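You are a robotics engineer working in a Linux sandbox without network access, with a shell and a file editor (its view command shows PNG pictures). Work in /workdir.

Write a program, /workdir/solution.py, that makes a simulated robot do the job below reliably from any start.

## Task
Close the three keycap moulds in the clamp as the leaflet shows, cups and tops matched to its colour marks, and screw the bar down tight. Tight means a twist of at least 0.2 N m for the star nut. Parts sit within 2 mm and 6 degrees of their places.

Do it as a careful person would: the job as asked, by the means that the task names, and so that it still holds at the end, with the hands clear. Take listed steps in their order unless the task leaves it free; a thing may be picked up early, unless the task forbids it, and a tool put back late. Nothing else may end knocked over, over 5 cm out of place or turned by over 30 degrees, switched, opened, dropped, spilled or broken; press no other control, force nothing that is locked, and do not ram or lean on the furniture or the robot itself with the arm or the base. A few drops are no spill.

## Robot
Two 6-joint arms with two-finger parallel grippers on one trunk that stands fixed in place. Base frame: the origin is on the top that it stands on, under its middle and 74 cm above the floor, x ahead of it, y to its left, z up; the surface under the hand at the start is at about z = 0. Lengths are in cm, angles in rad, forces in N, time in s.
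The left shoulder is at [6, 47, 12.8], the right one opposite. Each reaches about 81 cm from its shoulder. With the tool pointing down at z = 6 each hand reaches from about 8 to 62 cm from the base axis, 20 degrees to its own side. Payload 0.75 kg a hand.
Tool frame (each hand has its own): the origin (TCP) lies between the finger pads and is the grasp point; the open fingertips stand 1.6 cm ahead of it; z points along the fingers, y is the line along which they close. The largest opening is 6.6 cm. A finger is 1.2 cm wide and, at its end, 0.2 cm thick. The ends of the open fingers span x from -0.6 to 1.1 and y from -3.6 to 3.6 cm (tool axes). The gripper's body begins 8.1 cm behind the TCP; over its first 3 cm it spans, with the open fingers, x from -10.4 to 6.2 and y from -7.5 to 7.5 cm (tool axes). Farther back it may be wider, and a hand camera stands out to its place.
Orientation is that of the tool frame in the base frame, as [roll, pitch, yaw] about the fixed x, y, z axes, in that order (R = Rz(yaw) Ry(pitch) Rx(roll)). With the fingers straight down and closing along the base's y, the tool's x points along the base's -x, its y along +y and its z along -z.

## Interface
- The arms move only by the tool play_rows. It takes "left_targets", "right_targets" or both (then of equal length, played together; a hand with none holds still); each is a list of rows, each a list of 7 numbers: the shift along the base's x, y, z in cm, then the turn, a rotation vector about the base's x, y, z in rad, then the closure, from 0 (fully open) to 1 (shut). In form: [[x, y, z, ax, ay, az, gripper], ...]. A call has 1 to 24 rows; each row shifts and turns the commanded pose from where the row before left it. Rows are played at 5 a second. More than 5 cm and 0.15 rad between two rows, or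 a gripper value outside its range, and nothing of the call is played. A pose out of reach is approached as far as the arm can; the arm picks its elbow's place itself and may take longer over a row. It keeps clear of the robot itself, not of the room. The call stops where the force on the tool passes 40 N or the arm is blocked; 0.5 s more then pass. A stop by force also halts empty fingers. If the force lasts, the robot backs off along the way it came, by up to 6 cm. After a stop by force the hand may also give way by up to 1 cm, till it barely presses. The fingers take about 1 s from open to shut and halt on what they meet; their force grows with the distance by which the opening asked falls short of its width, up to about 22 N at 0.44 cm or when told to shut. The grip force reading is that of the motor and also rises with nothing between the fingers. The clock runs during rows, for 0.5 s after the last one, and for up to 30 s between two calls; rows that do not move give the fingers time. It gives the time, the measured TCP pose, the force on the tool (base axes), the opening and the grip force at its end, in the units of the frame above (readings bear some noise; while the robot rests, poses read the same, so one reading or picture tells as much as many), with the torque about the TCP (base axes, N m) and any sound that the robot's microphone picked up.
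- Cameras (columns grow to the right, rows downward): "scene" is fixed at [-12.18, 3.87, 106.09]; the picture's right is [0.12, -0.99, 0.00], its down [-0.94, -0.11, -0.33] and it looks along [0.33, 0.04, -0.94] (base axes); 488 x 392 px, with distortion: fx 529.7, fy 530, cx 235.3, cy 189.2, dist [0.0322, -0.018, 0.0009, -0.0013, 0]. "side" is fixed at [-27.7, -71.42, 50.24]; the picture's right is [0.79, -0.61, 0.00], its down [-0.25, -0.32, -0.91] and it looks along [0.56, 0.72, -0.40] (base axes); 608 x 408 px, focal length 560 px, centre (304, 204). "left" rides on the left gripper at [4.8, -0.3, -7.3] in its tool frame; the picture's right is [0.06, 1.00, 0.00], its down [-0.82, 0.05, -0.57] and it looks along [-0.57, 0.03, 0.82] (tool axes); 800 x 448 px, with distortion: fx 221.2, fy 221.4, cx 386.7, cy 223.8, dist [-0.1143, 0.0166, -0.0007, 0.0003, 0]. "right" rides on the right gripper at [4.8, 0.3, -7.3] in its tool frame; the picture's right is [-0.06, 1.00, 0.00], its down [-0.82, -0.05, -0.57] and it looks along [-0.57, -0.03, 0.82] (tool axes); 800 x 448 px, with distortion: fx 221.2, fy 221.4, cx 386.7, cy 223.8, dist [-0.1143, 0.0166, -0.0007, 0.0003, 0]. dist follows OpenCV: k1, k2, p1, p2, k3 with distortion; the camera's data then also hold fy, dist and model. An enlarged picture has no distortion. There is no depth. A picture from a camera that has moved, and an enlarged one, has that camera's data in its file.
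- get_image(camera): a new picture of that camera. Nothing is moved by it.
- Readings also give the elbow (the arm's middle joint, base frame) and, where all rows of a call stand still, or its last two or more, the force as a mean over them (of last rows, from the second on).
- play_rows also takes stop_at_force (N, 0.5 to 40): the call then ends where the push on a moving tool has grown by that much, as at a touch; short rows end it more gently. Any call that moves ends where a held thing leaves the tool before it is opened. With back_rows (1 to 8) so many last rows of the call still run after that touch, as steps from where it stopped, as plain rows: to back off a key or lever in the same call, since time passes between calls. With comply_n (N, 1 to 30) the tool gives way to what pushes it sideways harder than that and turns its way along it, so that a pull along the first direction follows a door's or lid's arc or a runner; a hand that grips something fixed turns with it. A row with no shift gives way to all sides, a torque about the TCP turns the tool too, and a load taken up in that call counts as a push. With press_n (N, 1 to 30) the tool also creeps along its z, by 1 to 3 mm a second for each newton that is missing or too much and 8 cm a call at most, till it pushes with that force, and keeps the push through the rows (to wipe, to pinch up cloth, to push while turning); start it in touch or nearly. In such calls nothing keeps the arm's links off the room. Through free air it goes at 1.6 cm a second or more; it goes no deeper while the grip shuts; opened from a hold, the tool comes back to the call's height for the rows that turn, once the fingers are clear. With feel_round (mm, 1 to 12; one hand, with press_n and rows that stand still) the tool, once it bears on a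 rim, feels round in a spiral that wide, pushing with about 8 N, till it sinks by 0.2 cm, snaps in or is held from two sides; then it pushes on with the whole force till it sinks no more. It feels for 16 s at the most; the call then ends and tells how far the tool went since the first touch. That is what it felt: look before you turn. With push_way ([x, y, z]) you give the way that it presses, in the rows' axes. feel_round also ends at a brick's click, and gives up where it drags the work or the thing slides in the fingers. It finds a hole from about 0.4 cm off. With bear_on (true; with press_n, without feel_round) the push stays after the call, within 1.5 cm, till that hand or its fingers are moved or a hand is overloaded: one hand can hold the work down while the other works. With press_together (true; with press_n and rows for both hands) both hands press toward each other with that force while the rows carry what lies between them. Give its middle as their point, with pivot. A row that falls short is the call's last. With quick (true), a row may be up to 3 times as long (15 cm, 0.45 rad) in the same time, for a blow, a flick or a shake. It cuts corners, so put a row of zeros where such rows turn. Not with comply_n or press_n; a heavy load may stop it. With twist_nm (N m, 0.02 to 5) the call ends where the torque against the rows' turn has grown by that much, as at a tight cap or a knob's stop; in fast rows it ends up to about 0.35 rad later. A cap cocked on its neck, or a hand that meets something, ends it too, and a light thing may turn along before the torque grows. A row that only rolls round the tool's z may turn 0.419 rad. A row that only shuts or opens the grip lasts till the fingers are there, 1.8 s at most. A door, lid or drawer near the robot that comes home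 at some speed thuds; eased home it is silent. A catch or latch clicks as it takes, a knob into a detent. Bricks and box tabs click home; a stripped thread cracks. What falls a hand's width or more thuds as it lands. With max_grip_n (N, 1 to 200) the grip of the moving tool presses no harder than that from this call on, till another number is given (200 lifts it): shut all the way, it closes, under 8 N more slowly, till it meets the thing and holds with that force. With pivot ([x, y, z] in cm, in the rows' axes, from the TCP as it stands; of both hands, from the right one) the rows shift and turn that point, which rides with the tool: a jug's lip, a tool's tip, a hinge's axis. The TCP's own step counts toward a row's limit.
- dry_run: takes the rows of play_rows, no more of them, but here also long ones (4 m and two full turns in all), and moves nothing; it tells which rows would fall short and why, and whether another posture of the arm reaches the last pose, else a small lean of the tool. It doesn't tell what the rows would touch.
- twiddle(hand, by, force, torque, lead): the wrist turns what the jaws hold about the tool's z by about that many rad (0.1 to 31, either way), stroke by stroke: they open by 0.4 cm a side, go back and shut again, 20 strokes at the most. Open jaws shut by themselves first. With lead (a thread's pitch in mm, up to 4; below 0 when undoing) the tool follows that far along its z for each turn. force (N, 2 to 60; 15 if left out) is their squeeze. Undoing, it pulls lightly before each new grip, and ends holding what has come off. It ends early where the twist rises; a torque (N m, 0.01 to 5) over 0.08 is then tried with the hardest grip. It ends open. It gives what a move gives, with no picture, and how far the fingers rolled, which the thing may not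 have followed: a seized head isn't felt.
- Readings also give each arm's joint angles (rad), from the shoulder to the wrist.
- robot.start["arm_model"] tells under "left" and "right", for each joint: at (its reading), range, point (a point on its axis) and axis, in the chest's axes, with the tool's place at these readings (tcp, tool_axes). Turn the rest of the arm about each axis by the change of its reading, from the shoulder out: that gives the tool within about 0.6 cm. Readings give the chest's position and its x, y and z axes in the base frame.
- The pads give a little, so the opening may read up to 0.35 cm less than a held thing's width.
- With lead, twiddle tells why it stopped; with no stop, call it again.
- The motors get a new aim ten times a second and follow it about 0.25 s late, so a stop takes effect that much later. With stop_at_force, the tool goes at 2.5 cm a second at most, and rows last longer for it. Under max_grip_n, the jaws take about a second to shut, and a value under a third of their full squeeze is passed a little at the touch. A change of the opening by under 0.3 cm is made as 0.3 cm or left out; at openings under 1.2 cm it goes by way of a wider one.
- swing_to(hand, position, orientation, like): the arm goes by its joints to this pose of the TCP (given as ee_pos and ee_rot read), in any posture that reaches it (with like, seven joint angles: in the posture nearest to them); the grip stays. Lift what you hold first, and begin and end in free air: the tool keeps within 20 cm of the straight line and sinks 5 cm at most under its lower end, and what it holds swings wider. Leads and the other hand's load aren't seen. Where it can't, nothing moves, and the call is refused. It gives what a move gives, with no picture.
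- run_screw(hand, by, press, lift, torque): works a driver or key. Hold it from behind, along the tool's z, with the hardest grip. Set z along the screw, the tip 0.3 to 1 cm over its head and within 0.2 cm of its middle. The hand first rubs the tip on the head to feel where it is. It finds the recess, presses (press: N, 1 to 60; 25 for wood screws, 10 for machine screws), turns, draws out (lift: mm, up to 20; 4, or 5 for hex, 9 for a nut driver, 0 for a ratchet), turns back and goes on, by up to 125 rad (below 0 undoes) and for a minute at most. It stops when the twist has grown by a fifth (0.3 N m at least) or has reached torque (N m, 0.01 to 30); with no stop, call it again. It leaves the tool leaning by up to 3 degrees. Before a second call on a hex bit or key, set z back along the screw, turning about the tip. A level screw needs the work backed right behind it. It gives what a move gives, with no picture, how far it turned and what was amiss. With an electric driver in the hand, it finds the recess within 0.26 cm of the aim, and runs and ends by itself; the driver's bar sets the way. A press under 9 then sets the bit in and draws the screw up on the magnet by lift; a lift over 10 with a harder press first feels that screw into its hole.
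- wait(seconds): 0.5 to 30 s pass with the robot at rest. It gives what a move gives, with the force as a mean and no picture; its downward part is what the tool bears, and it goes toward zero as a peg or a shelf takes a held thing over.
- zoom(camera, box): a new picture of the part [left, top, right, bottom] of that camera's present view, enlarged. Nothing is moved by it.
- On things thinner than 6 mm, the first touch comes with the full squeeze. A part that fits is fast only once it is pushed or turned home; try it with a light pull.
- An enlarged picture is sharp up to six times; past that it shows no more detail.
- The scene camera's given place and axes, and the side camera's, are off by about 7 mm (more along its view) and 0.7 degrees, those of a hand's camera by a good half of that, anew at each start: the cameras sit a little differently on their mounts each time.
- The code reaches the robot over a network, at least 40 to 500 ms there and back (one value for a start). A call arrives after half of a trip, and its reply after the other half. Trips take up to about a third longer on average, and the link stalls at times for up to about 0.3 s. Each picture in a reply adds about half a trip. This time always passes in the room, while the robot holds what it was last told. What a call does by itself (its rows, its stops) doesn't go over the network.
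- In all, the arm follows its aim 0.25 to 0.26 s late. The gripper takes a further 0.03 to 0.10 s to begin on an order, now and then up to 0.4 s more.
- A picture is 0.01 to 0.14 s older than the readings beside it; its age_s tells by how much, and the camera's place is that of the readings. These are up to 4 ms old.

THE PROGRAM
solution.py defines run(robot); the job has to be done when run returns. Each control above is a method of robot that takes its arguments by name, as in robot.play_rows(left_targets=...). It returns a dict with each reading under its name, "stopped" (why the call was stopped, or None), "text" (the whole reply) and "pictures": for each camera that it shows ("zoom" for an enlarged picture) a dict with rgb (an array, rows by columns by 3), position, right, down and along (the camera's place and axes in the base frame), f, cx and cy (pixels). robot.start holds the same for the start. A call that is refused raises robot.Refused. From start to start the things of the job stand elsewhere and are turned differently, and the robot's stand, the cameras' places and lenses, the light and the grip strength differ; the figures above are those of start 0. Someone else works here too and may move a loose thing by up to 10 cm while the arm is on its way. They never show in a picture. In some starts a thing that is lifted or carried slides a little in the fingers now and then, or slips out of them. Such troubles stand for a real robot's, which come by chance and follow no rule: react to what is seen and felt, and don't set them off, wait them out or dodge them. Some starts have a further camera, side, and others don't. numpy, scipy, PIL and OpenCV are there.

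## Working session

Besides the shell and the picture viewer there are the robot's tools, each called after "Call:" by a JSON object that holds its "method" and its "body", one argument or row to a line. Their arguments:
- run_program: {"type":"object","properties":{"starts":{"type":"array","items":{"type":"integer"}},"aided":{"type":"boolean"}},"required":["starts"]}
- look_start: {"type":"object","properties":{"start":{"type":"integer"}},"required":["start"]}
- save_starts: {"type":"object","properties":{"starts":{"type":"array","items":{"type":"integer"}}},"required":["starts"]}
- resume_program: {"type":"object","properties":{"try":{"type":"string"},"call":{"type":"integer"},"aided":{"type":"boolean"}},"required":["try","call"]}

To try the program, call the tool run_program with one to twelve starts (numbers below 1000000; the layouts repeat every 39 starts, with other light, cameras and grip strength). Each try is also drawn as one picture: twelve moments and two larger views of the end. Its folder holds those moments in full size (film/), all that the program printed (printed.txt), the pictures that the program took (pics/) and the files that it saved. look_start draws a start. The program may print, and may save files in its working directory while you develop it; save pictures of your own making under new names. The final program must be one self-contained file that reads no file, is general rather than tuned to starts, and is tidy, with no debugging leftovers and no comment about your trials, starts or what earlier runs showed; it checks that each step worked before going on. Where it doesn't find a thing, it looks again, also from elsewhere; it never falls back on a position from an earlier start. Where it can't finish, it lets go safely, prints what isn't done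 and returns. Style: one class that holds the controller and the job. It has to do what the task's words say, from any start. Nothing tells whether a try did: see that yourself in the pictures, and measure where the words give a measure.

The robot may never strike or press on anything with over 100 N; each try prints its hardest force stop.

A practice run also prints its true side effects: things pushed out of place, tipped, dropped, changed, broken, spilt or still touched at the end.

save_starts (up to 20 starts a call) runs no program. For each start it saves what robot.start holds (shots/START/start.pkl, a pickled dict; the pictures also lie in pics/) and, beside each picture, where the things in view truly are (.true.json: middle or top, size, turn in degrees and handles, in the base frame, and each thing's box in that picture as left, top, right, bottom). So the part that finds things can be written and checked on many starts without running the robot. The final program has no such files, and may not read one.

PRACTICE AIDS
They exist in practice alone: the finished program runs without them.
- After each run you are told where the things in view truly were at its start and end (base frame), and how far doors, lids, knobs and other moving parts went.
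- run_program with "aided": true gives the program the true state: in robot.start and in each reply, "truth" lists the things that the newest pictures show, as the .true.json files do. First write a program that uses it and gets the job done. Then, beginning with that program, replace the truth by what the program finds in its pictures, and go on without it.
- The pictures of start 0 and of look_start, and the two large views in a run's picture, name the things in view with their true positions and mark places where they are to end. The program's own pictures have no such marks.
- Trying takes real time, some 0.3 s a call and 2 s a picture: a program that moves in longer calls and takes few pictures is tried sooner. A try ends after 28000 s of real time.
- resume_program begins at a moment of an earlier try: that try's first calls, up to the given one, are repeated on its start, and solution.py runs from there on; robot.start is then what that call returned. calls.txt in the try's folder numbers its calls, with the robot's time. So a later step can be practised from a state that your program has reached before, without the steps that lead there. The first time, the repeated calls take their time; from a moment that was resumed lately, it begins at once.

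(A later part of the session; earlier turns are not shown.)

View /workdir/dev/t.png

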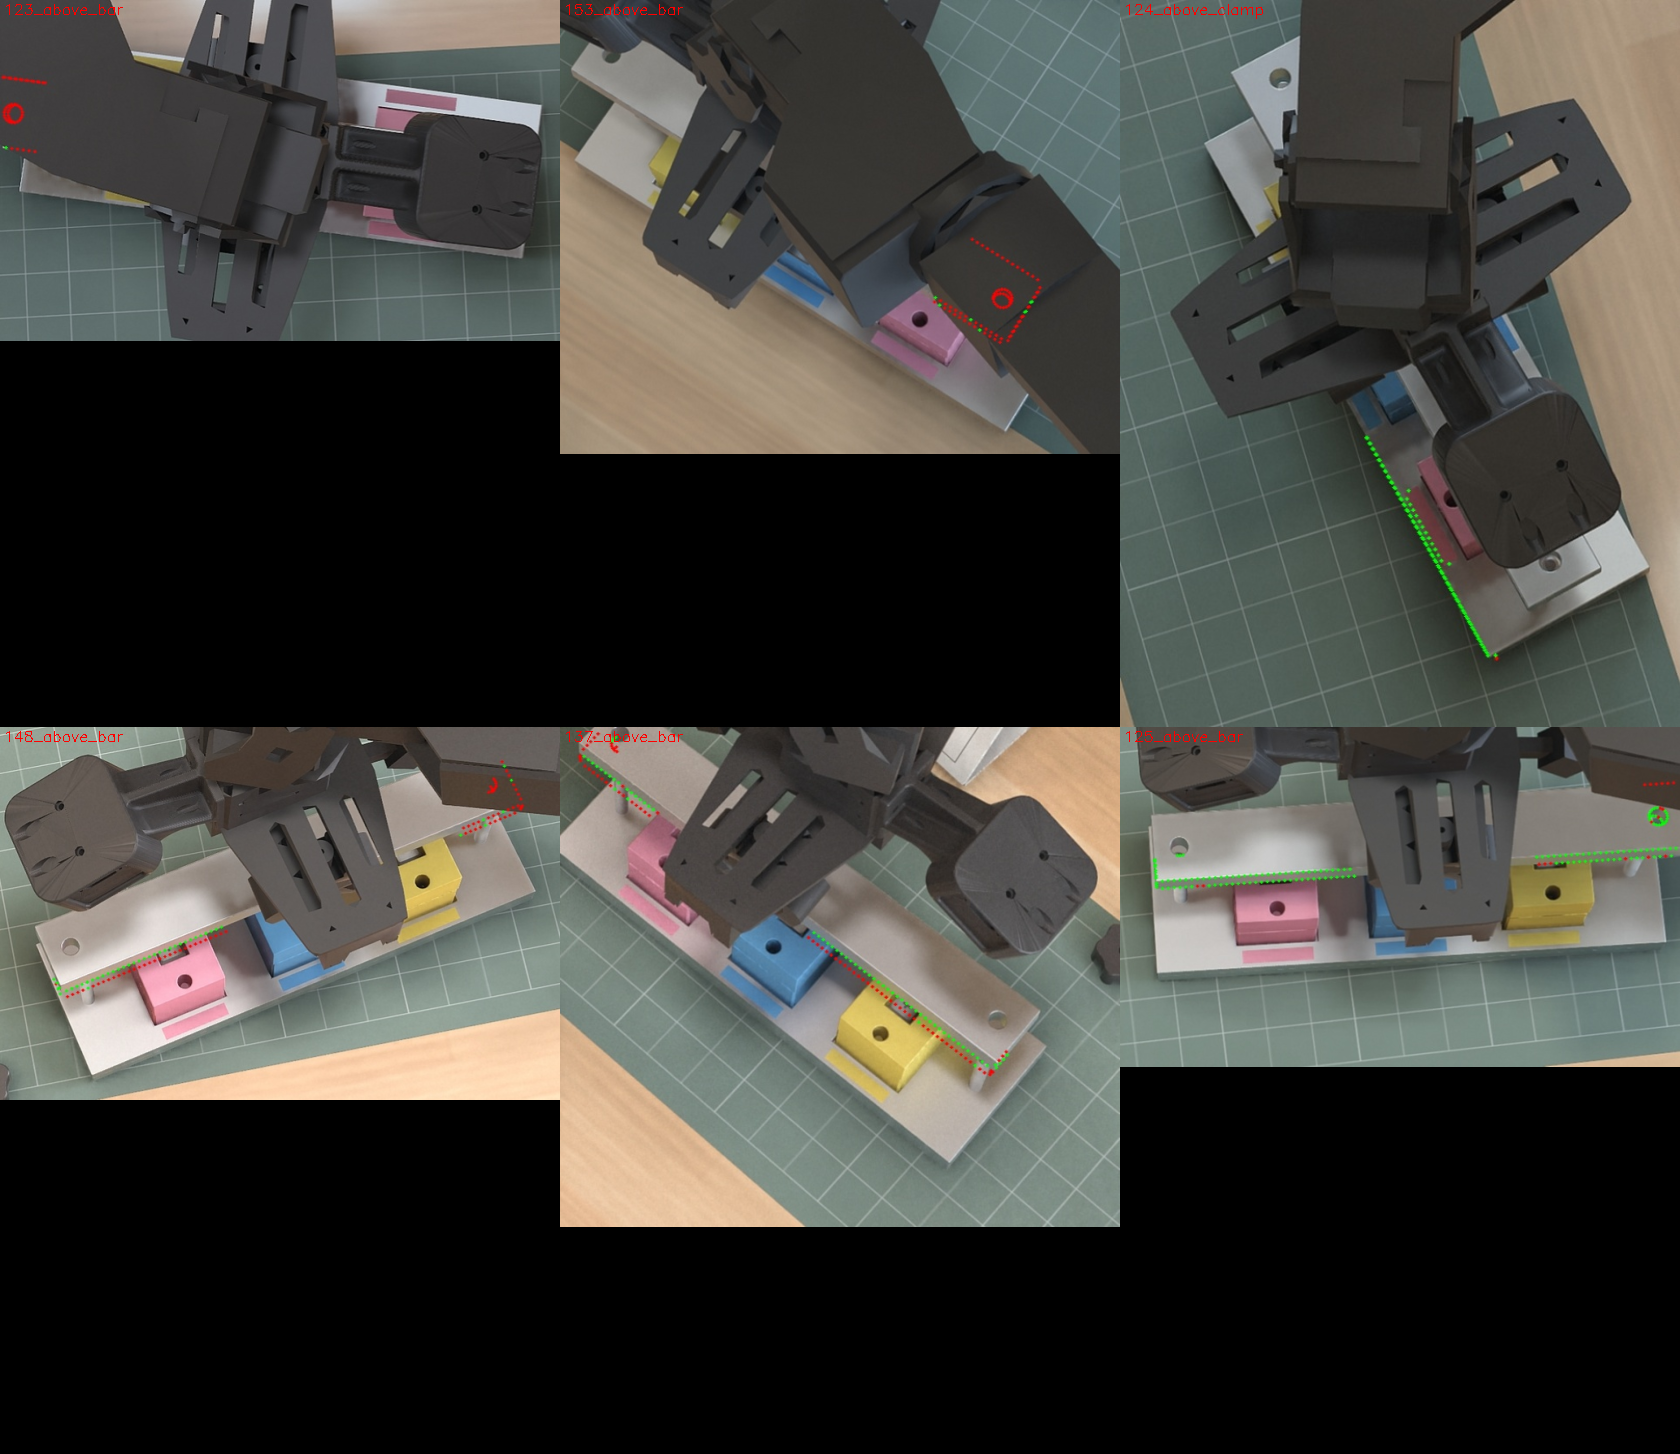

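View /workdir/dev/t2.png

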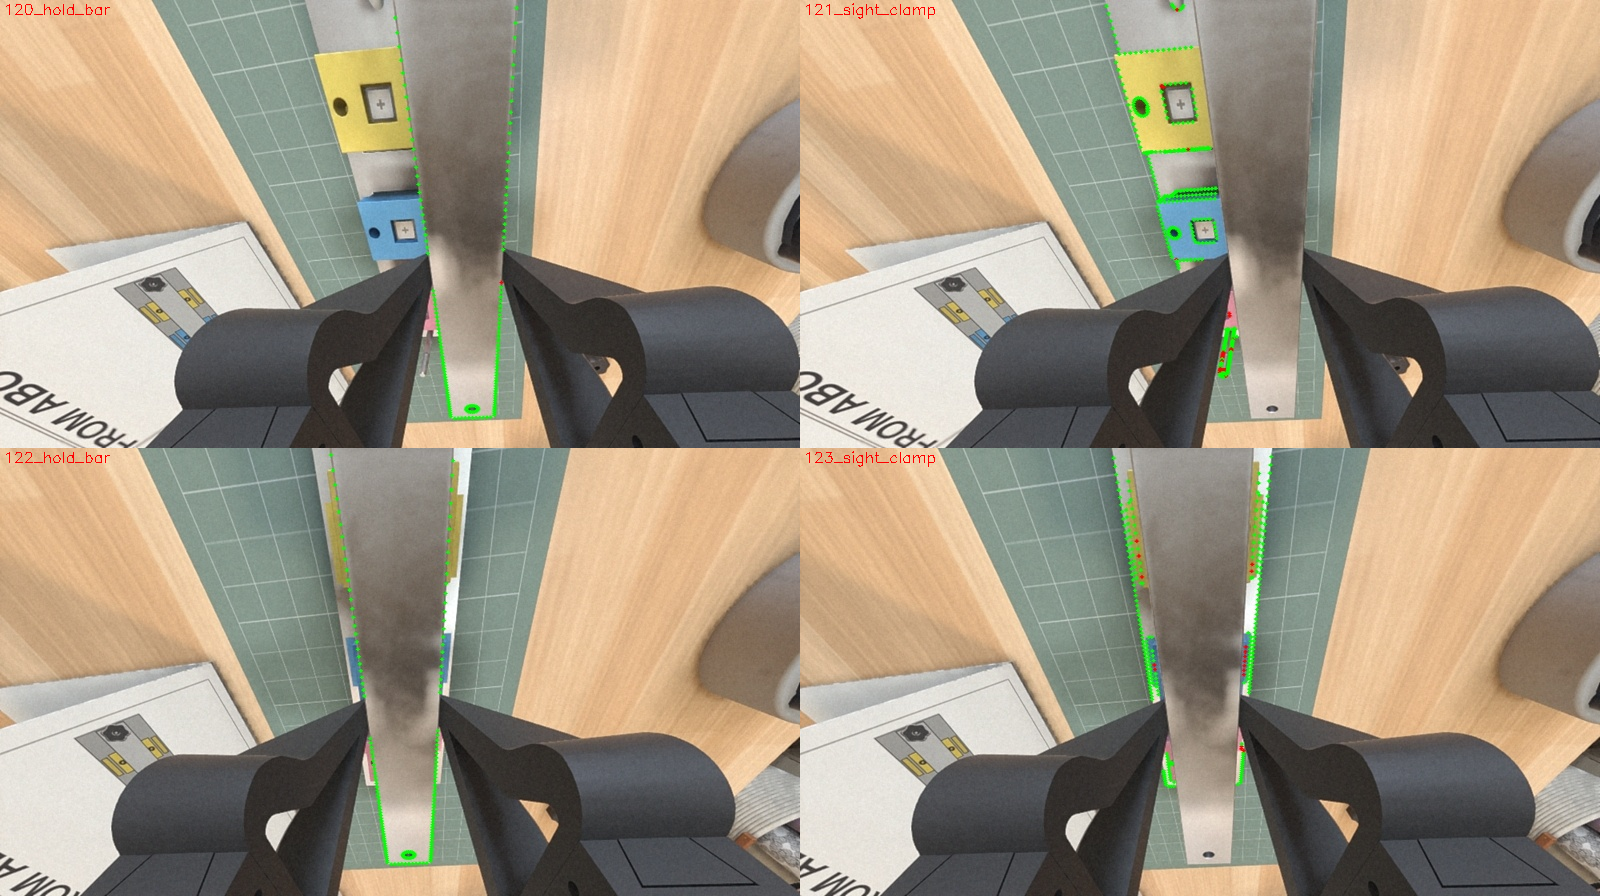

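```bash
cd /workdir && wc -l src/*.py && cat dev/build.sh && cat src/a_geometry.py src/b_parts.py
```

```text
  200 src/a_geometry.py
  190 src/b_parts.py
  165 src/c_pictures.py
   82 src/d_finding.py
  284 src/e_control.py
  157 src/f_survey.py
   99 src/g_plan.py
  254 src/h_parts.py
  117 src/i_nuts.py
   55 src/j_job.py
    4 src/z_run.py
 1607 total
#!/bin/bash
# build.sh [experiment file] ; without one: the final program
cd /workdir
if [ -n "$1" ]; then cat src/[a-y]_*.py dev/devtail.py "$1" > solution.py; else cat src/[a-z]_*.py | grep -v 'self.note' > solution.py; fi
python3 -m py_compile solution.py
"""Closes three keycap moulds in their clamp and screws the pressure bar down.

Lengths are in cm, angles in rad. Poses are 4 x 4 matrices. Every part is known by its shape,
which is laid onto the edges in the cameras' pictures.
"""
from functools import lru_cache
from itertools import combinations, permutations, product
from types import SimpleNamespace as Record

import cv2
import numpy as np
from scipy.spatial import ConvexHull
from scipy.spatial.transform import Rotation


# ---------------------------------------------------------------- poses

def pose(position=(0, 0, 0), rotation=None):
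    matrix = np.eye(4)
    matrix[:3, 3] = position
    if rotation is not None:
        matrix[:3, :3] = rotation
    return matrix


def turn(vector):
    return Rotation.from_rotvec(vector).as_matrix()


def turn_of(matrix):
    return Rotation.from_matrix(matrix[:3, :3]).as_rotvec()


def upright(x=0.0, y=0.0, z=0.0, yaw=0.0):
    cos, sin = np.cos(yaw), np.sin(yaw)
    return np.array([[cos, -sin, 0, x], [sin, cos, 0, y], [0, 0, 1, z], [0, 0, 0, 1]])


def inverse(matrix):
    back = matrix[:3, :3].T
    return pose(-back @ matrix[:3, 3], back)


def carry(matrix, points):
    return np.asarray(points, float) @ matrix[:3, :3].T + matrix[:3, 3]


def yaw_of(matrix):
    return np.arctan2(matrix[1, 0] - matrix[0, 1], matrix[0, 0] + matrix[1, 1])


def tilt_of(matrix):
    return np.arccos(np.clip(matrix[2, 2], -1, 1))


def wrap(angle, period=2 * np.pi):
    return (angle + period / 2) % period - period / 2


def length(vector):
    return float(np.linalg.norm(vector))


def unit(vectors):
    return vectors / np.maximum(np.linalg.norm(vectors, axis=-1, keepdims=True), 1e-9)


def difference(goal, now):
    """The shift and the turn that lead from one pose to another."""
    return np.r_[goal[:3, 3] - now[:3, 3], turn_of(goal @ inverse(now))]


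def advanced(matrix, step):
    return pose(matrix[:3, 3] + step[:3], turn(step[3:6]) @ matrix[:3, :3])


def raised(matrix, height):
    return upright(z=height) @ matrix


# ---------------------------------------------------------------- convex solids, as rows of planes

def hull(corners):
    return np.unique(ConvexHull(corners).equations.round(4), axis=0)


def block(x, y, z):
    return hull(list(product(x, y, z)))


def placed(solids, matrix, grown=0.0):
    back = inverse(matrix)
    return [planes @ back - [0, 0, 0, grown] for planes in solids]


def distance_to(planes, points):
    return (points @ planes[:, :3].T + planes[:, 3]).max(axis=1)


def hidden_by(planes, eye, points):
    """Which of the points the solid hides from the eye."""
    start = planes[:, :3] @ eye + planes[:, 3]
    fall = start - (points @ planes[:, :3].T + planes[:, 3])
    share = start / np.where(abs(fall) < 1e-9, 1e-9, fall)
    enters = np.where(fall >= 0, share, 0).max(axis=1, initial=0)
    leaves = np.where(fall < 0, share, 1).min(axis=1, initial=1)
    return enters < leaves


# ---------------------------------------------------------------- shapes

def loft(levels, at=(0.0, 0.0), corner=0.0, lobes=None, cut=False):
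    """A solid (or a cut) through levels of (z, half x, half y); with lobes it is round or a star."""
    return Record(levels=np.array(levels, float), at=np.array(at, float), corner=corner, lobes=lobes, cut=cut)


def outline(piece, level):
    z, half_x, half_y = level
    if piece.lobes is not None:
        angle = np.linspace(0, 2 * np.pi, 72 if piece.lobes else 20, endpoint=False)
        radius = half_x + piece.lobes * np.cos(6 * angle)
        flat = np.c_[radius * np.cos(angle), radius * np.sin(angle)]
    else:
        quarter = np.array([[half_x, half_y - piece.corner], [half_x - piece.corner, half_y]])
        half = np.vstack([quarter, quarter[::-1] * [-1, 1]])
        flat = np.vstack([half, -half])[::1 if piece.corner else 2]
    return np.c_[flat + piece.at, np.full(len(flat), z)]


def along(start, end, spacing):
    """Points on a straight edge, kept off its ends, each with the edge's direction."""
    start, end = np.array(start, float), np.array(end, float)
    count = int(length(end - start) / spacing)
    share = (np.arange(count)[:, None] + 1) / (count + 1)
    return np.hstack([start + share * (end - start), np.tile(unit(end - start), (count, 1))])


def shape(pieces, spacing, marks=()):
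    """The edges and the outer solids of a thing that is made of lofts, with the edges of marks on it."""
    edges, solids = list(marks), []
    for piece in pieces:
        rings = [outline(piece, level) for level in piece.levels]
        for ring in rings:
            if piece.lobes is None:
                edges += [along(ring[i - 1], ring[i], spacing) for i in range(len(ring))]
            else:
                edges.append(np.hstack([ring, unit(np.roll(ring, -1, axis=0) - np.roll(ring, 1, axis=0))]))
        if piece.lobes is None:
            edges += [along(a, b, spacing) for lower, upper in zip(rings, rings[1:]) for a, b in zip(lower, upper)]
        if len(rings) > 1 and not piece.cut:
            solids.append(hull(np.vstack(rings)[::6 if piece.lobes else 1]))
    return Record(pieces=[p for p in pieces if len(p.levels) > 1], edges=np.vstack(edges), solids=solids, scale=np.ones(3))


def squeezed(form, scale):
    """The shape of a soft thing that is pressed to these shares of its size."""
    return Record(pieces=form.pieces, edges=np.hstack([form.edges[:, :3] * scale, unit(form.edges[:, 3:] * scale)]),
                  solids=[planes / [*scale, 1] for planes in form.solids], scale=np.array(scale))


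def inside(form, points):
    solid = np.zeros(len(points), bool)
    for piece in form.pieces:
        skin = 0.012 if piece.cut else -0.012
        z = piece.levels[:, 0]
        near = np.flatnonzero((points[:, 2] > z[0] - skin) & (points[:, 2] < z[-1] + skin))
        x, y = (points[near, :2] - piece.at).T
        half_x = np.interp(points[near, 2], z, piece.levels[:, 1]) + skin
        if piece.lobes is None:
            half_y = np.interp(points[near, 2], z, piece.levels[:, 2]) + skin
            x, y = abs(x), abs(y)
            hit = (x < half_x) & (y < half_y) & (x + y < half_x + half_y - piece.corner)
        else:
            hit = np.hypot(x, y) < half_x + piece.lobes * np.cos(6 * np.arctan2(y, x))
        solid[near[hit]] = not piece.cut
    return solid


RAY = np.r_[np.arange(0.03, 0.4, 0.05), np.arange(0.4, 3.2, 0.14), np.arange(3.2, 9.0, 0.3)]


def edges_from(form, eye):
    """A shape's edge points, with the flanks that its round posts show to an eye (both in the shape's frame)."""
    edges = [form.edges]
    for piece in form.pieces:
        if piece.lobes == 0 and not piece.cut:
            towards = unit(eye[:2] - piece.at)
            (foot, radius, _), (head, _, _) = piece.levels[:2]
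            for side in (radius, -radius):
                flank = (piece.at + side * np.array([-towards[1], towards[0]])) * form.scale[:2]
                edges.append(along((*flank, foot), (*flank, head), 0.1))
    return np.vstack(edges)


def hides(form, eye, points):
    """Which of its own points a shape hides from an eye."""
    rays = points[:, None] + RAY[:, None] * unit(eye - points)[:, None]
    return inside(form, rays.reshape(-1, 3) / form.scale).reshape(len(points), len(RAY)).any(axis=1)


# ---------------------------------------------------------------- the parts and the hand

POCKETS = (-6.0, 0.0, 6.0)
STUDS = (-10.2, 10.2)


def squares(*levels):
    return [(z, half, half) for z, half in levels]


def cross_mark(reach, half, z):
    corners = [(reach, -half), (reach, half), (half, half), (half, reach)]
    return [along(*carry(upright(z=z, yaw=quarter * np.pi / 2), [(*a, 0), (*b, 0)]), 0.035)
            for quarter in range(4) for a, b in zip(corners, corners[1:])]


def clamp_pieces():
    pieces = [loft([(0.15, 11.5, 3.5), (1.37, 11.5, 3.5)])]
    for x in POCKETS:
        pieces += [loft([(0.79, 1.865, 2.46), (1.37, 1.865, 2.46)], (x, 0), cut=True), loft([(0.79, 1.3, 1.9)], (x, 0)),
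                   loft([(1.37, 1.6, 0.3)], (x, 3)), loft([(1.37, 1.6, 0.3)], (x, -3))]
    return pieces + [loft(squares((1.37, 0.3), (6.75, 0.3), (7.0, 0.22)), (x, 0), lobes=0) for x in STUDS]


SHAPES = {
    'clamp': shape(clamp_pieces(), 0.25),
    'cup': shape([loft([(0.12, 1.8, 2.4), (2.15, 1.8, 2.4), (2.2, 1.75, 2.35)], corner=0.1),
                  loft(squares((1.89, 1.24), (2.2, 1.24)), corner=0.1, cut=True),
                  loft(squares((0.8, 0.747), (1.89, 0.94)), corner=0.1, cut=True)]
                 + [loft(squares((2.2, 0.3), (2.5, 0.3), (2.8, 0.176)), (0, y), lobes=0) for y in (1.84, -1.84)], 0.15),
    'core': shape([loft(squares((0, 0.6), (0.78, 0.74)), corner=0.08),
                   loft(squares((0.78, 1.2), (1.0, 1.2)), corner=0.07),
                   loft(squares((1.0, 0.65), (2.15, 0.65), (2.3, 0.52)), corner=0.07)],
                  0.12, cross_mark(0.19, 0.057, 2.305)),
    'top': shape([loft([(0, 1.8, 2.4), (1.6, 1.8, 2.4)]), loft(squares((0, 0.72), (1.6, 0.71)), cut=True)]
                 + [loft(squares((0, 0.337), (1.6, 0.337)), (0, y), lobes=0, cut=True) for y in (1.84, -1.84)], 0.15),
    'bar': shape([loft([(0, 11.28, 1.47), (0.98, 11.28, 1.47)])]
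                 + [loft(squares((0, 0.39), (0.98, 0.39)), (x, 0), lobes=0, cut=True) for x in STUDS], 0.25),
    'nut': shape([loft(squares((0.03, 1.3), (1.22, 1.3), (1.3, 1.25)), lobes=0.111),
                  loft(squares((0, 0.335), (1.3, 0.335)), lobes=0, cut=True)], 0.15),
}


def sort_of(name, **facts):
    edges = SHAPES[name].edges
    return Record(name=name, form=SHAPES[name], radius=np.hypot(edges[:, 0], edges[:, 1]).max(),
                  height=edges[:, 2].max(), **facts)


# period: the turn after which it looks the same; face: the height of its main face; patch: a spot that shows its
# colour; tips: how high the fingertips take it; widths: across its y and its x; seat: its height on what bears it;
# entry: how far above the seat it first meets that.
SORTS = {each.name: each for each in (
    sort_of('clamp', period=np.pi, face=1.37, patch=(3.0, 1.0, 1.37), seat=0.0),
    sort_of('cup', period=np.pi, face=2.2, patch=(1.5, 1.8, 2.2), tips=1.0, widths=(4.8, 3.6), seat=0.8, entry=0.58),
    sort_of('core', period=np.pi / 2, face=1.0, patch=(0.37, 0.37, 2.3), tips=1.25, widths=(1.3,), seat=1.2, entry=1.0),
    sort_of('top', period=np.pi, face=1.6, patch=(1.3, 1.4, 1.6), tips=0.4, widths=(4.8, 3.6), seat=2.2, entry=1.21),
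    sort_of('bar', period=np.pi, face=0.98, patch=(5.0, 0.7, 1.0), tips=0.25, widths=(3.0,), seat=4.6, entry=2.4),
    sort_of('nut', period=np.pi / 3, face=1.3, patch=(0.6, 0.6, 1.3), tips=0.4, widths=(2.8,), seat=6.1, entry=0.9))}


@lru_cache(maxsize=None)
def stack_of(parts):
    """The shape of the clamp together with the parts on it, each given by its sort's name, its x and its height."""
    *pieces, one_stud, other_stud = clamp_pieces()
    for name, x, z in parts:
        for piece in SHAPES[name].pieces[:1 if name == 'cup' else None]:
            pieces.append(loft(piece.levels[[0, -1]] + (z, 0, 0), piece.at + (x, 0), piece.corner, piece.lobes, piece.cut))
    return shape(pieces + [one_stud, other_stud], 0.25)


def on_leaflet(across, up):
    """A point on the face of the leaflet, which leans back from the middle of its foot."""
    return across, 0.454 * up, 0.891 * up


LEAFLET = shape([], 0, [along(on_leaflet(-21, up), on_leaflet(21, up), 0.8) for up in (0, 13.8)]
                + [along(on_leaflet(x, 0), on_leaflet(x, 14), 0.5) for x in (-21, -10.1, 0, 10.1, 21)])

WIDEST = 6.6
TIP = 1.6
PAD_MIDDLE = 0.34


def finger_corner(gap, side, height, near, outer):
    """A corner of a finger's cross-section, so high above its tip; near is the camera's side."""
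    x = 0.843 + 0.191 * height if near else -0.157 - 0.351 * height
    y = 0.18 + 0.452 * height if outer else 0.098 * height
    return x, side * (gap / 2 + y), TIP - height


def finger_outline(gap):
    edges = []
    for side in (1, -1):
        for a, b in (((0, 0, 0), (0, 1, 0)), ((0, 1, 0), (0, 1, 1)), ((0, 0, 0), (3.5, 0, 0)), ((0, 1, 1), (3.5, 1, 1))):
            edges.append(along(finger_corner(gap, side, *a), finger_corner(gap, side, *b), 0.06 if b[0] == 0 else 0.15))
    return shape([], 0, edges)


@lru_cache(maxsize=64)
def finger_solids(gap):
    solids = []
    for side in (1, -1):
        corners = [finger_corner(gap, side, *key) for key in product((0, 6.5), (0, 1), (0, 1))]
        solids.append(hull(corners + [(x, y, -8.1) for x, y, _ in corners[4:]]))
    return solids


HAND_BOXES = (((-2.5, 2.5), (-7.5, 7.5), (-11.5, -8.1)), ((2, 7), (-2.6, 2.6), (-12, -6.6)),
              ((-13, -2), (-3, 3), (-17, -9)), ((-4.5, 4.5), (-4.5, 4.5), (-24, -11)))
HAND_BODY = [block(*box) for box in HAND_BOXES]
HAND_CORNERS = np.array([corner for box in HAND_BOXES for corner in product(*box)])


def grip_on(sort, quarter=0, lean=0.0):
    """How the tool stands on a part: turned by quarters and leaning about the line along which it closes."""
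    off_axis = 0.0 if sort.name == 'nut' else PAD_MIDDLE
    tool = (upright(z=sort.tips + 0.4 * abs(np.sin(lean)), yaw=quarter * np.pi / 2)
            @ pose(rotation=turn((0, np.pi + lean, 0))) @ pose((-off_axis, 0, -TIP)))
    width = sort.widths[quarter % len(sort.widths)]
    return Record(tool=tool, width=width, opening=min(width + 1.5, WIDEST), lean=lean, quarter=quarter)


# ---------------------------------------------------------------- the arm

WRIST = 20.0
LINKS = (30.6, 30.0)
ROLL_LIMIT = 2.85


def joint_effects(model, angles):
    """How each joint shifts and turns the tool, per rad, at these readings."""
    frame, pivots, axes = np.eye(4), [], []
    for point, axis, change in zip(np.array(model['point']), np.array(model['axis']), np.subtract(angles, model['at'])):
        if axis.any():
            pivots.append(carry(frame, point))
            axes.append(frame[:3, :3] @ axis)
            rotation = turn(axis * change)
            frame = frame @ pose(point - rotation @ point, rotation)
    return np.vstack([np.cross(axes, carry(frame, model['tcp']) - pivots).T, np.transpose(axes)])


def heading(shoulder, point):
    return np.arctan2(point[1] - shoulder[1], point[0] - shoulder[0])


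def stretch(shoulder, tool):
    return length(carry(tool, (0, 0, -WRIST)) - shoulder)


DOWN = pose(rotation=np.diag([-1.0, 1.0, -1.0]))


def roll(shoulder, tool):
    """How far the hand is rolled out of the plane of its arm."""
    return wrap(yaw_of(tool @ DOWN) - heading(shoulder, carry(tool, (0, 0, -WRIST))))


def forearm(shoulder, tool):
    """The pose whose x leads from the wrist to the elbow."""
    wrist = carry(tool, (0, 0, -WRIST))
    span = min(length(wrist - shoulder), sum(LINKS) - 0.1)
    bend = np.arccos(np.clip((span ** 2 + LINKS[1] ** 2 - LINKS[0] ** 2) / (2 * span * LINKS[1]), -1, 1))
    slope = bend + np.arcsin(np.clip((shoulder[2] - wrist[2]) / span, -1, 1))
    return upright(*wrist, heading(wrist, shoulder)) @ pose(rotation=turn((0, -slope, 0)))


FOREARM = [block((-3, LINKS[1]), (-4, 4), (-4, 4))]


def sweep_between(shoulder, start, end, step=3.0, swing=0.13):
    """Poses on the straight way between two, rolling the way round that the wrist allows."""
    rolls = roll(shoulder, start), roll(shoulder, end)
    leans = [turn_of(upright(yaw=-yaw_of(each @ DOWN)) @ each @ DOWN) for each in (start, end)]
    headings = [heading(shoulder, carry(each, (0, 0, -WRIST))) for each in (start, end)]
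    yaw = rolls[1] - rolls[0] + wrap(headings[1] - headings[0])
    count = int(max(length(end[:3, 3] - start[:3, 3]) / step, (abs(yaw) + length(leans[1] - leans[0])) / swing)) + 1
    poses = []
    for share in np.arange(1, count + 1) / count:
        tilted = pose(rotation=turn(leans[0] + share * (leans[1] - leans[0]))) @ DOWN
        position = start[:3, 3] + share * (end[:3, 3] - start[:3, 3])
        poses.append(upright(*position, yaw_of(start @ DOWN) + share * yaw) @ tilted)
    return poses


def post(centre, radius, heights):
    angles = np.arange(0, 2 * np.pi, 1.5 / radius)
    return [(centre[0] + radius * np.cos(a), centre[1] + radius * np.sin(a), z) for a in angles for z in heights]
```

```bash
cd /workdir && cat src/c_pictures.py src/d_finding.py
```

```text
# ---------------------------------------------------------------- laying shapes onto pictures

def camera_of(picture):
    axes = np.array([picture['right'], picture['down'], picture['along']]).T
    return pose(picture['position'], Rotation.from_matrix(axes).as_matrix())


def view_of(picture):
    """A picture without distortion, with its camera's pose and the solids that stand in the way."""
    rgb = np.asarray(picture['rgb'], np.float32)
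    return Record(rgb=rgb, tone=np.log(cv2.GaussianBlur(rgb, (0, 0), 0.8) + 20), f=picture['f'],
                  centre=np.array([picture['cx'], picture['cy']]) - 0.5, camera=camera_of(picture), solids=[])


def project(view, points):
    local = carry(inverse(view.camera), points)
    depth = np.maximum(local[..., 2:], 0.05)
    return view.f * local[..., :2] / depth + view.centre, depth[..., 0]


def in_sight(view, points):
    pixels, depth = project(view, points)
    keep = (depth > 1) & (pixels > 3).all(axis=1) & (pixels < np.array(view.rgb.shape[1::-1]) - 4).all(axis=1)
    for planes in view.solids:
        keep[keep] = ~hidden_by(planes, view.camera[:3, 3], points[keep])
    return keep


def edges_in(view, form, place):
    """The shape's visible edge points in a view: in the shape's frame, their pixels and normals."""
    eye = carry(inverse(place), view.camera[:3, 3])
    edges = edges_from(form, eye)
    edges = edges[in_sight(view, carry(place, edges[:, :3]))]
    edges = edges[~hides(form, eye, edges[:, :3])]
    pixels, depth = project(view, carry(place, edges[:, :3]))
    way = project(view, carry(place, edges[:, :3] + 0.01 * edges[:, 3:]))[0] - pixels
    keep = np.linalg.norm(way, axis=1) * depth / view.f > 0.003
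    return edges[keep, :3], pixels[keep], unit(way[keep])[:, ::-1] * [1, -1]


def steps_across(view, pixels, normals, reach):
    """Where the colour steps along each normal: the offsets (px) and the strengths (0 where none)."""
    offsets = np.arange(-reach - 1, reach + 2)
    line = pixels[:, None] + offsets[:, None] * normals[:, None]
    profile = 0
    for side in (-2, 0, 2):
        at = (line + side * normals[:, None, ::-1] * [1, -1]).astype(np.float32)
        profile = profile + cv2.remap(view.tone, at, None, cv2.INTER_LINEAR, borderMode=cv2.BORDER_REPLICATE) / 3
    slope = np.linalg.norm(profile[:, 2:] - profile[:, :-2], axis=2)
    before, here, after = slope[:, :-2], slope[:, 1:-1], slope[:, 2:]
    peak = (here >= before) & (here > after)
    shift = 0.5 * (before - after) / np.minimum(before - 2 * here + after, -1e-6)
    return offsets[2:-2] + np.where(peak, shift, 0), np.where(peak, here ** 2 / (here ** 2 + 0.05 ** 2), 0)


def pick_steps(offsets, strengths, expected, width):
    score = strengths * np.exp(-0.5 * ((offsets - expected[:, None]) / width) ** 2)
    rows, best = np.arange(len(score)), score.argmax(axis=1)
    return offsets[rows, best], strengths[rows, best], score[rows, best]


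def fit(views, form, place, slack, trust):
    """Moves the shape, from up to slack cm off, onto the pictures' edges. trust: the spread of the given pose."""
    axes = np.kron(np.eye(2), place[:3, :3])
    start, prior = place, axes @ np.diag(1 / np.square(trust)) @ axes.T
    normal, quality, count = prior, 0.0, 0
    for stage in (1.0, 0.6, 0.35, 0.2, 0.0, 0.0):
        found = []
        for view in views:
            points, pixels, normals = edges_in(view, form, place)
            if len(points) > 3:
                scale = view.f / np.median(project(view, carry(place, points))[1])
                width = max(stage * slack * scale, 1.3)
                found.append((view, points, pixels, normals, width,
                              *steps_across(view, pixels, normals, int(2 * width) + 3)))
        if not found:
            return Record(place=start, quality=0.0, count=0, spread=np.array(trust))
        for _ in range(4):
            normal, pull, scores = prior.copy(), prior @ difference(start, place), []
            for view, points, pixels, normals, width, offsets, strengths in found:
                world = carry(place, points)
                now, depth = project(view, world)
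                expected = ((now - pixels) * normals).sum(axis=1)
                offset, strength, score = pick_steps(offsets, strengths, expected, width)
                miss = offset - expected
                weight = strength / (1 + (miss / (0.6 * width)) ** 2) ** 2 / (2.0 * width) ** 2
                tip = -((now - view.centre) * normals).sum(axis=1)
                slope = np.c_[view.f * normals, tip] / depth[:, None] @ view.camera[:3, :3].T
                rows = np.hstack([slope, np.cross(world - place[:3, 3], slope)])
                normal += rows.T @ (rows * weight[:, None])
                pull += rows.T @ (weight * miss)
                scores.append(score)
            place = advanced(place, np.linalg.solve(normal, pull))
            quality, count = np.concatenate(scores).mean(), sum(map(len, scores))
    return Record(place=place, quality=quality, count=count, spread=np.sqrt(np.diag(np.linalg.inv(normal))))


def edge_maps(tone, shrink):
    """How well the picture, made smaller, shows an edge in each of twelve directions."""
    small = cv2.resize(tone, None, fx=shrink, fy=shrink, interpolation=cv2.INTER_AREA)
    small = cv2.GaussianBlur(small, (0, 0), 0.7)
    dx, dy = (cv2.Sobel(small, cv2.CV_32F, i, 1 - i) / 4 for i in (1, 0))
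    xx, xy, yy = (dx * dx).sum(axis=2), (dx * dy).sum(axis=2), (dy * dy).sum(axis=2)
    total = xx + yy + 0.06 ** 2
    maps = []
    for angle in np.arange(12) * np.pi / 12:
        agree = ((xx - yy) * np.cos(2 * angle) + 2 * xy * np.sin(2 * angle)) / total
        agree = np.maximum(agree, 0) ** 2 * (0.6 + 0.4 * total / (total + 0.25 ** 2))
        maps.append(cv2.GaussianBlur(agree.astype(np.float32), (0, 0), 0.8))
    return maps


def sweep(view, form, places, reach, detail=12.0, keep=3, least=20):
    """Tries each of the poses, shifted at its height by up to reach cm; gives the best few."""
    trials = [(place, *edges_in(view, form, place)) for place in places]
    trials = [(place, carry(place, points.mean(axis=0)), pixels, normals)
              for place, points, pixels, normals in trials if len(points) >= least]
    if not trials:
        return []
    scale = view.f / project(view, trials[0][1])[1]
    shrink = min(1.0, detail / scale)
    span = int(reach * scale * shrink) + 1
    pixels = np.vstack([trial[2] for trial in trials])
    low = np.maximum(pixels.min(axis=0) - (span + 4) / shrink, 0).astype(int)
    high = (pixels.max(axis=0) + (span + 4) / shrink).astype(int)
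    maps = [np.pad(each, span) for each in edge_maps(view.tone[low[1]:high[1], low[0]:high[0]], shrink)]
    limit = np.array(maps[0].shape[::-1]) - 2 * span - 1
    results, eye = [], view.camera[:3, 3]
    for place, middle, pixels, normals in trials:
        cells = np.clip(np.rint((pixels - low + 0.5) * shrink - 0.5), 0, limit).astype(int)
        bins = np.rint(np.arctan2(normals[:, 1], normals[:, 0]) * 12 / np.pi).astype(int) % 12
        marks = np.unique(np.c_[cells, bins], axis=0)
        total = sum(maps[k][v:v + 2 * span + 1, u:u + 2 * span + 1] for u, v, k in marks) / len(marks)
        v, u = np.unravel_index(total.argmax(), total.shape)
        ray = middle - eye + view.camera[:3, :2] @ (np.array([u, v]) - span) / shrink * project(view, middle)[1] / view.f
        results.append((total[v, u], pose(eye + ray * (middle - eye)[2] / ray[2] - middle) @ place))
    results.sort(key=lambda result: -result[0])
    return [place for _, place in results[:keep]]


def slid(view, form, place, reach):
    """The pose, moved along its own x to where the picture shows its edges best."""
    points, _, normals = edges_in(view, form, place)

    def support(shift):
        pixels = project(view, carry(place, points + (shift, 0, 0)))[0]
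        return pick_steps(*steps_across(view, pixels, normals, 3), np.zeros(len(points)), 1.3)[2].sum()

    return place @ pose((max(np.arange(-reach, reach, 0.04), key=support), 0, 0)) if len(points) else place


def best_of(fits):
    return max(fits, key=lambda each: each.quality)


def search(view, form, places, reach, trust, keep=3):
    """The best fit of the shape within reach of any of the poses, of which the first is the likeliest."""
    starts = sweep(view, form, places, reach, keep=keep)
    if reach > 1:
        starts = sweep(view, form, [raised(start, height) for start in starts for height in (0, -0.5, 0.5)], 1, keep=keep)
    found = best_of(fit([view], form, place, 0.2, trust) for place in [places[0], *starts])
    if found.count and form.edges[:, 0].max() > 10:
        found = best_of([found, fit([view], form, slid(view, form, found.place, reach + 0.6), 0.1, trust)])
    return found

# ---------------------------------------------------------------- finding things on the table

def stitched(pictures):
    """One picture out of enlarged ones from the same place."""
    f = np.median([picture['f'] for picture in pictures])
    corners = np.vstack([(np.array([[0, 0], p['rgb'].shape[1::-1]]) - [p['cx'], p['cy']]) * f / p['f'] for p in pictures])
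    origin, size = corners.min(axis=0), np.ptp(corners, axis=0).astype(int)
    total, weights = 0, 1e-15
    for picture in pictures:
        scale = f / picture['f']
        shift = -origin - (np.array([picture['cx'], picture['cy']]) - 0.5) * scale - 0.5
        height, width = picture['rgb'].shape[:2]
        weight = np.outer(np.bartlett(height + 2)[1:-1], np.bartlett(width + 2)[1:-1])[..., None] ** 2
        layer = np.dstack([picture['rgb'] * weight, weight]).astype(np.float32)
        layer = cv2.warpAffine(layer, np.c_[scale * np.eye(2), shift], tuple(map(int, size)))
        total, weights = total + layer[..., :3], weights + layer[..., 3:]
    return dict(pictures[0], rgb=total / weights, f=f, cx=-origin[0], cy=-origin[1])


def spots_of(view, sort, area, number):
    """The likeliest upright poses of a sort of thing in an area (x from, x to, y from, y to) of the table."""
    detail = 3.0 if sort.radius > 5 else 6.0
    span = int(sort.radius * detail) + 2
    x, y = (np.arange(2 * int(low * detail) - 2 * span, 2 * int(high * detail) + 2 * span) / (2 * detail)
            for low, high in (area[:2], area[2:]))
    grid = np.dstack([*np.meshgrid(x, y), np.full((len(y), len(x)), sort.face)])
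    pixels = project(view, grid)[0].astype(np.float32)
    maps = edge_maps(cv2.remap(view.tone, pixels, None, cv2.INTER_LINEAR, borderMode=cv2.BORDER_REPLICATE), 0.5)
    edges = sort.form.edges[(abs(sort.form.edges[:, 2] - sort.face) < 0.01) & (abs(sort.form.edges[:, 5]) < 0.1)]
    height, width = np.array(maps[0].shape) - 2 * span
    best, yaws = np.zeros((2, height, width), np.float32)
    for yaw in np.arange(0, sort.period, 1.5 / (sort.radius * detail)):
        cells = np.rint(carry(upright(yaw=yaw), edges[:, :3])[:, :2] * detail).astype(int) + span
        bins = np.rint((np.arctan2(edges[:, 4], edges[:, 3]) + yaw) * 12 / np.pi + 6).astype(int) % 12
        marks = np.unique(np.c_[cells, bins], axis=0)
        total = sum(maps[k][v:v + height, u:u + width] for u, v, k in marks) / len(marks)
        yaws[total > best] = yaw
        best = np.maximum(best, total)
    places = []
    for _ in range(number):
        v, u = np.unravel_index(best.argmax(), best.shape)
        places.append(upright(x[2 * (u + span)] + 0.25 / detail, y[2 * (v + span)] + 0.25 / detail, 0, yaws[v, u]))
        cv2.circle(best, (int(u), int(v)), int(2.2 * detail), 0, -1)
    return places


def colour_at(view, points):
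    """The brightness and the two tints, all as logarithms, of the view at these points."""
    pixels = project(view, points)[0].astype(np.float32)
    tones = cv2.remap(view.tone, pixels[None], None, cv2.INTER_LINEAR, borderMode=cv2.BORDER_REPLICATE)[0]
    red, green, blue = np.median(tones, axis=0)
    return np.array([(red + green + blue) / 3, red - green, blue - green])


def colour_of(view, sort, place):
    x, y, z = sort.patch
    return colour_at(view, carry(place, list(product((x, -x), (y, -y), [z]))))


def turned_copies(sort, place, span):
    """The pose, turned about its own upright by up to span either way."""
    step = 0.25 / sort.radius
    count = int(min(span, sort.period / 2) / step + 0.5)
    return [place @ upright(yaw=step * k) for k in sorted(range(-count, count + 1), key=abs)]


def found_in(view, sort, form, area):
    """The fits of a sort of thing in an area of the table, the best first."""
    fits = []
    for spot in spots_of(view, sort, area, {'core': 36, 'clamp': 3, 'bar': 6}.get(sort.name, 14)):
        places = turned_copies(sort, spot, 1.0 if sort.name == 'core' else 0.0)
        fits.append(search(view, form, places, 1.0, (1, 1, 0.5, 0.025, 0.025, 0.2), keep=2))
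    return sorted((each for each in fits if each.quality > 0.68), key=lambda each: -each.quality)


def leaflet_in(view):
    """The leaflet that stands behind the work, facing the robot."""
    places = [upright(x, y, 0, yaw) for x in (42, 34, 50) for y in range(-24, 49, 12)
              for yaw in np.radians(np.arange(-114, -65, 3))]
    starts = sweep(view, LEAFLET, places, 7, detail=2.0, keep=5, least=120)
    fits = [fit([view], LEAFLET, place, 0.8, (2, 2, 0.5, 0.02, 0.02, 0.1)) for place in starts]
    return best_of(fits).place if fits and best_of(fits).quality > 0.5 else None
```

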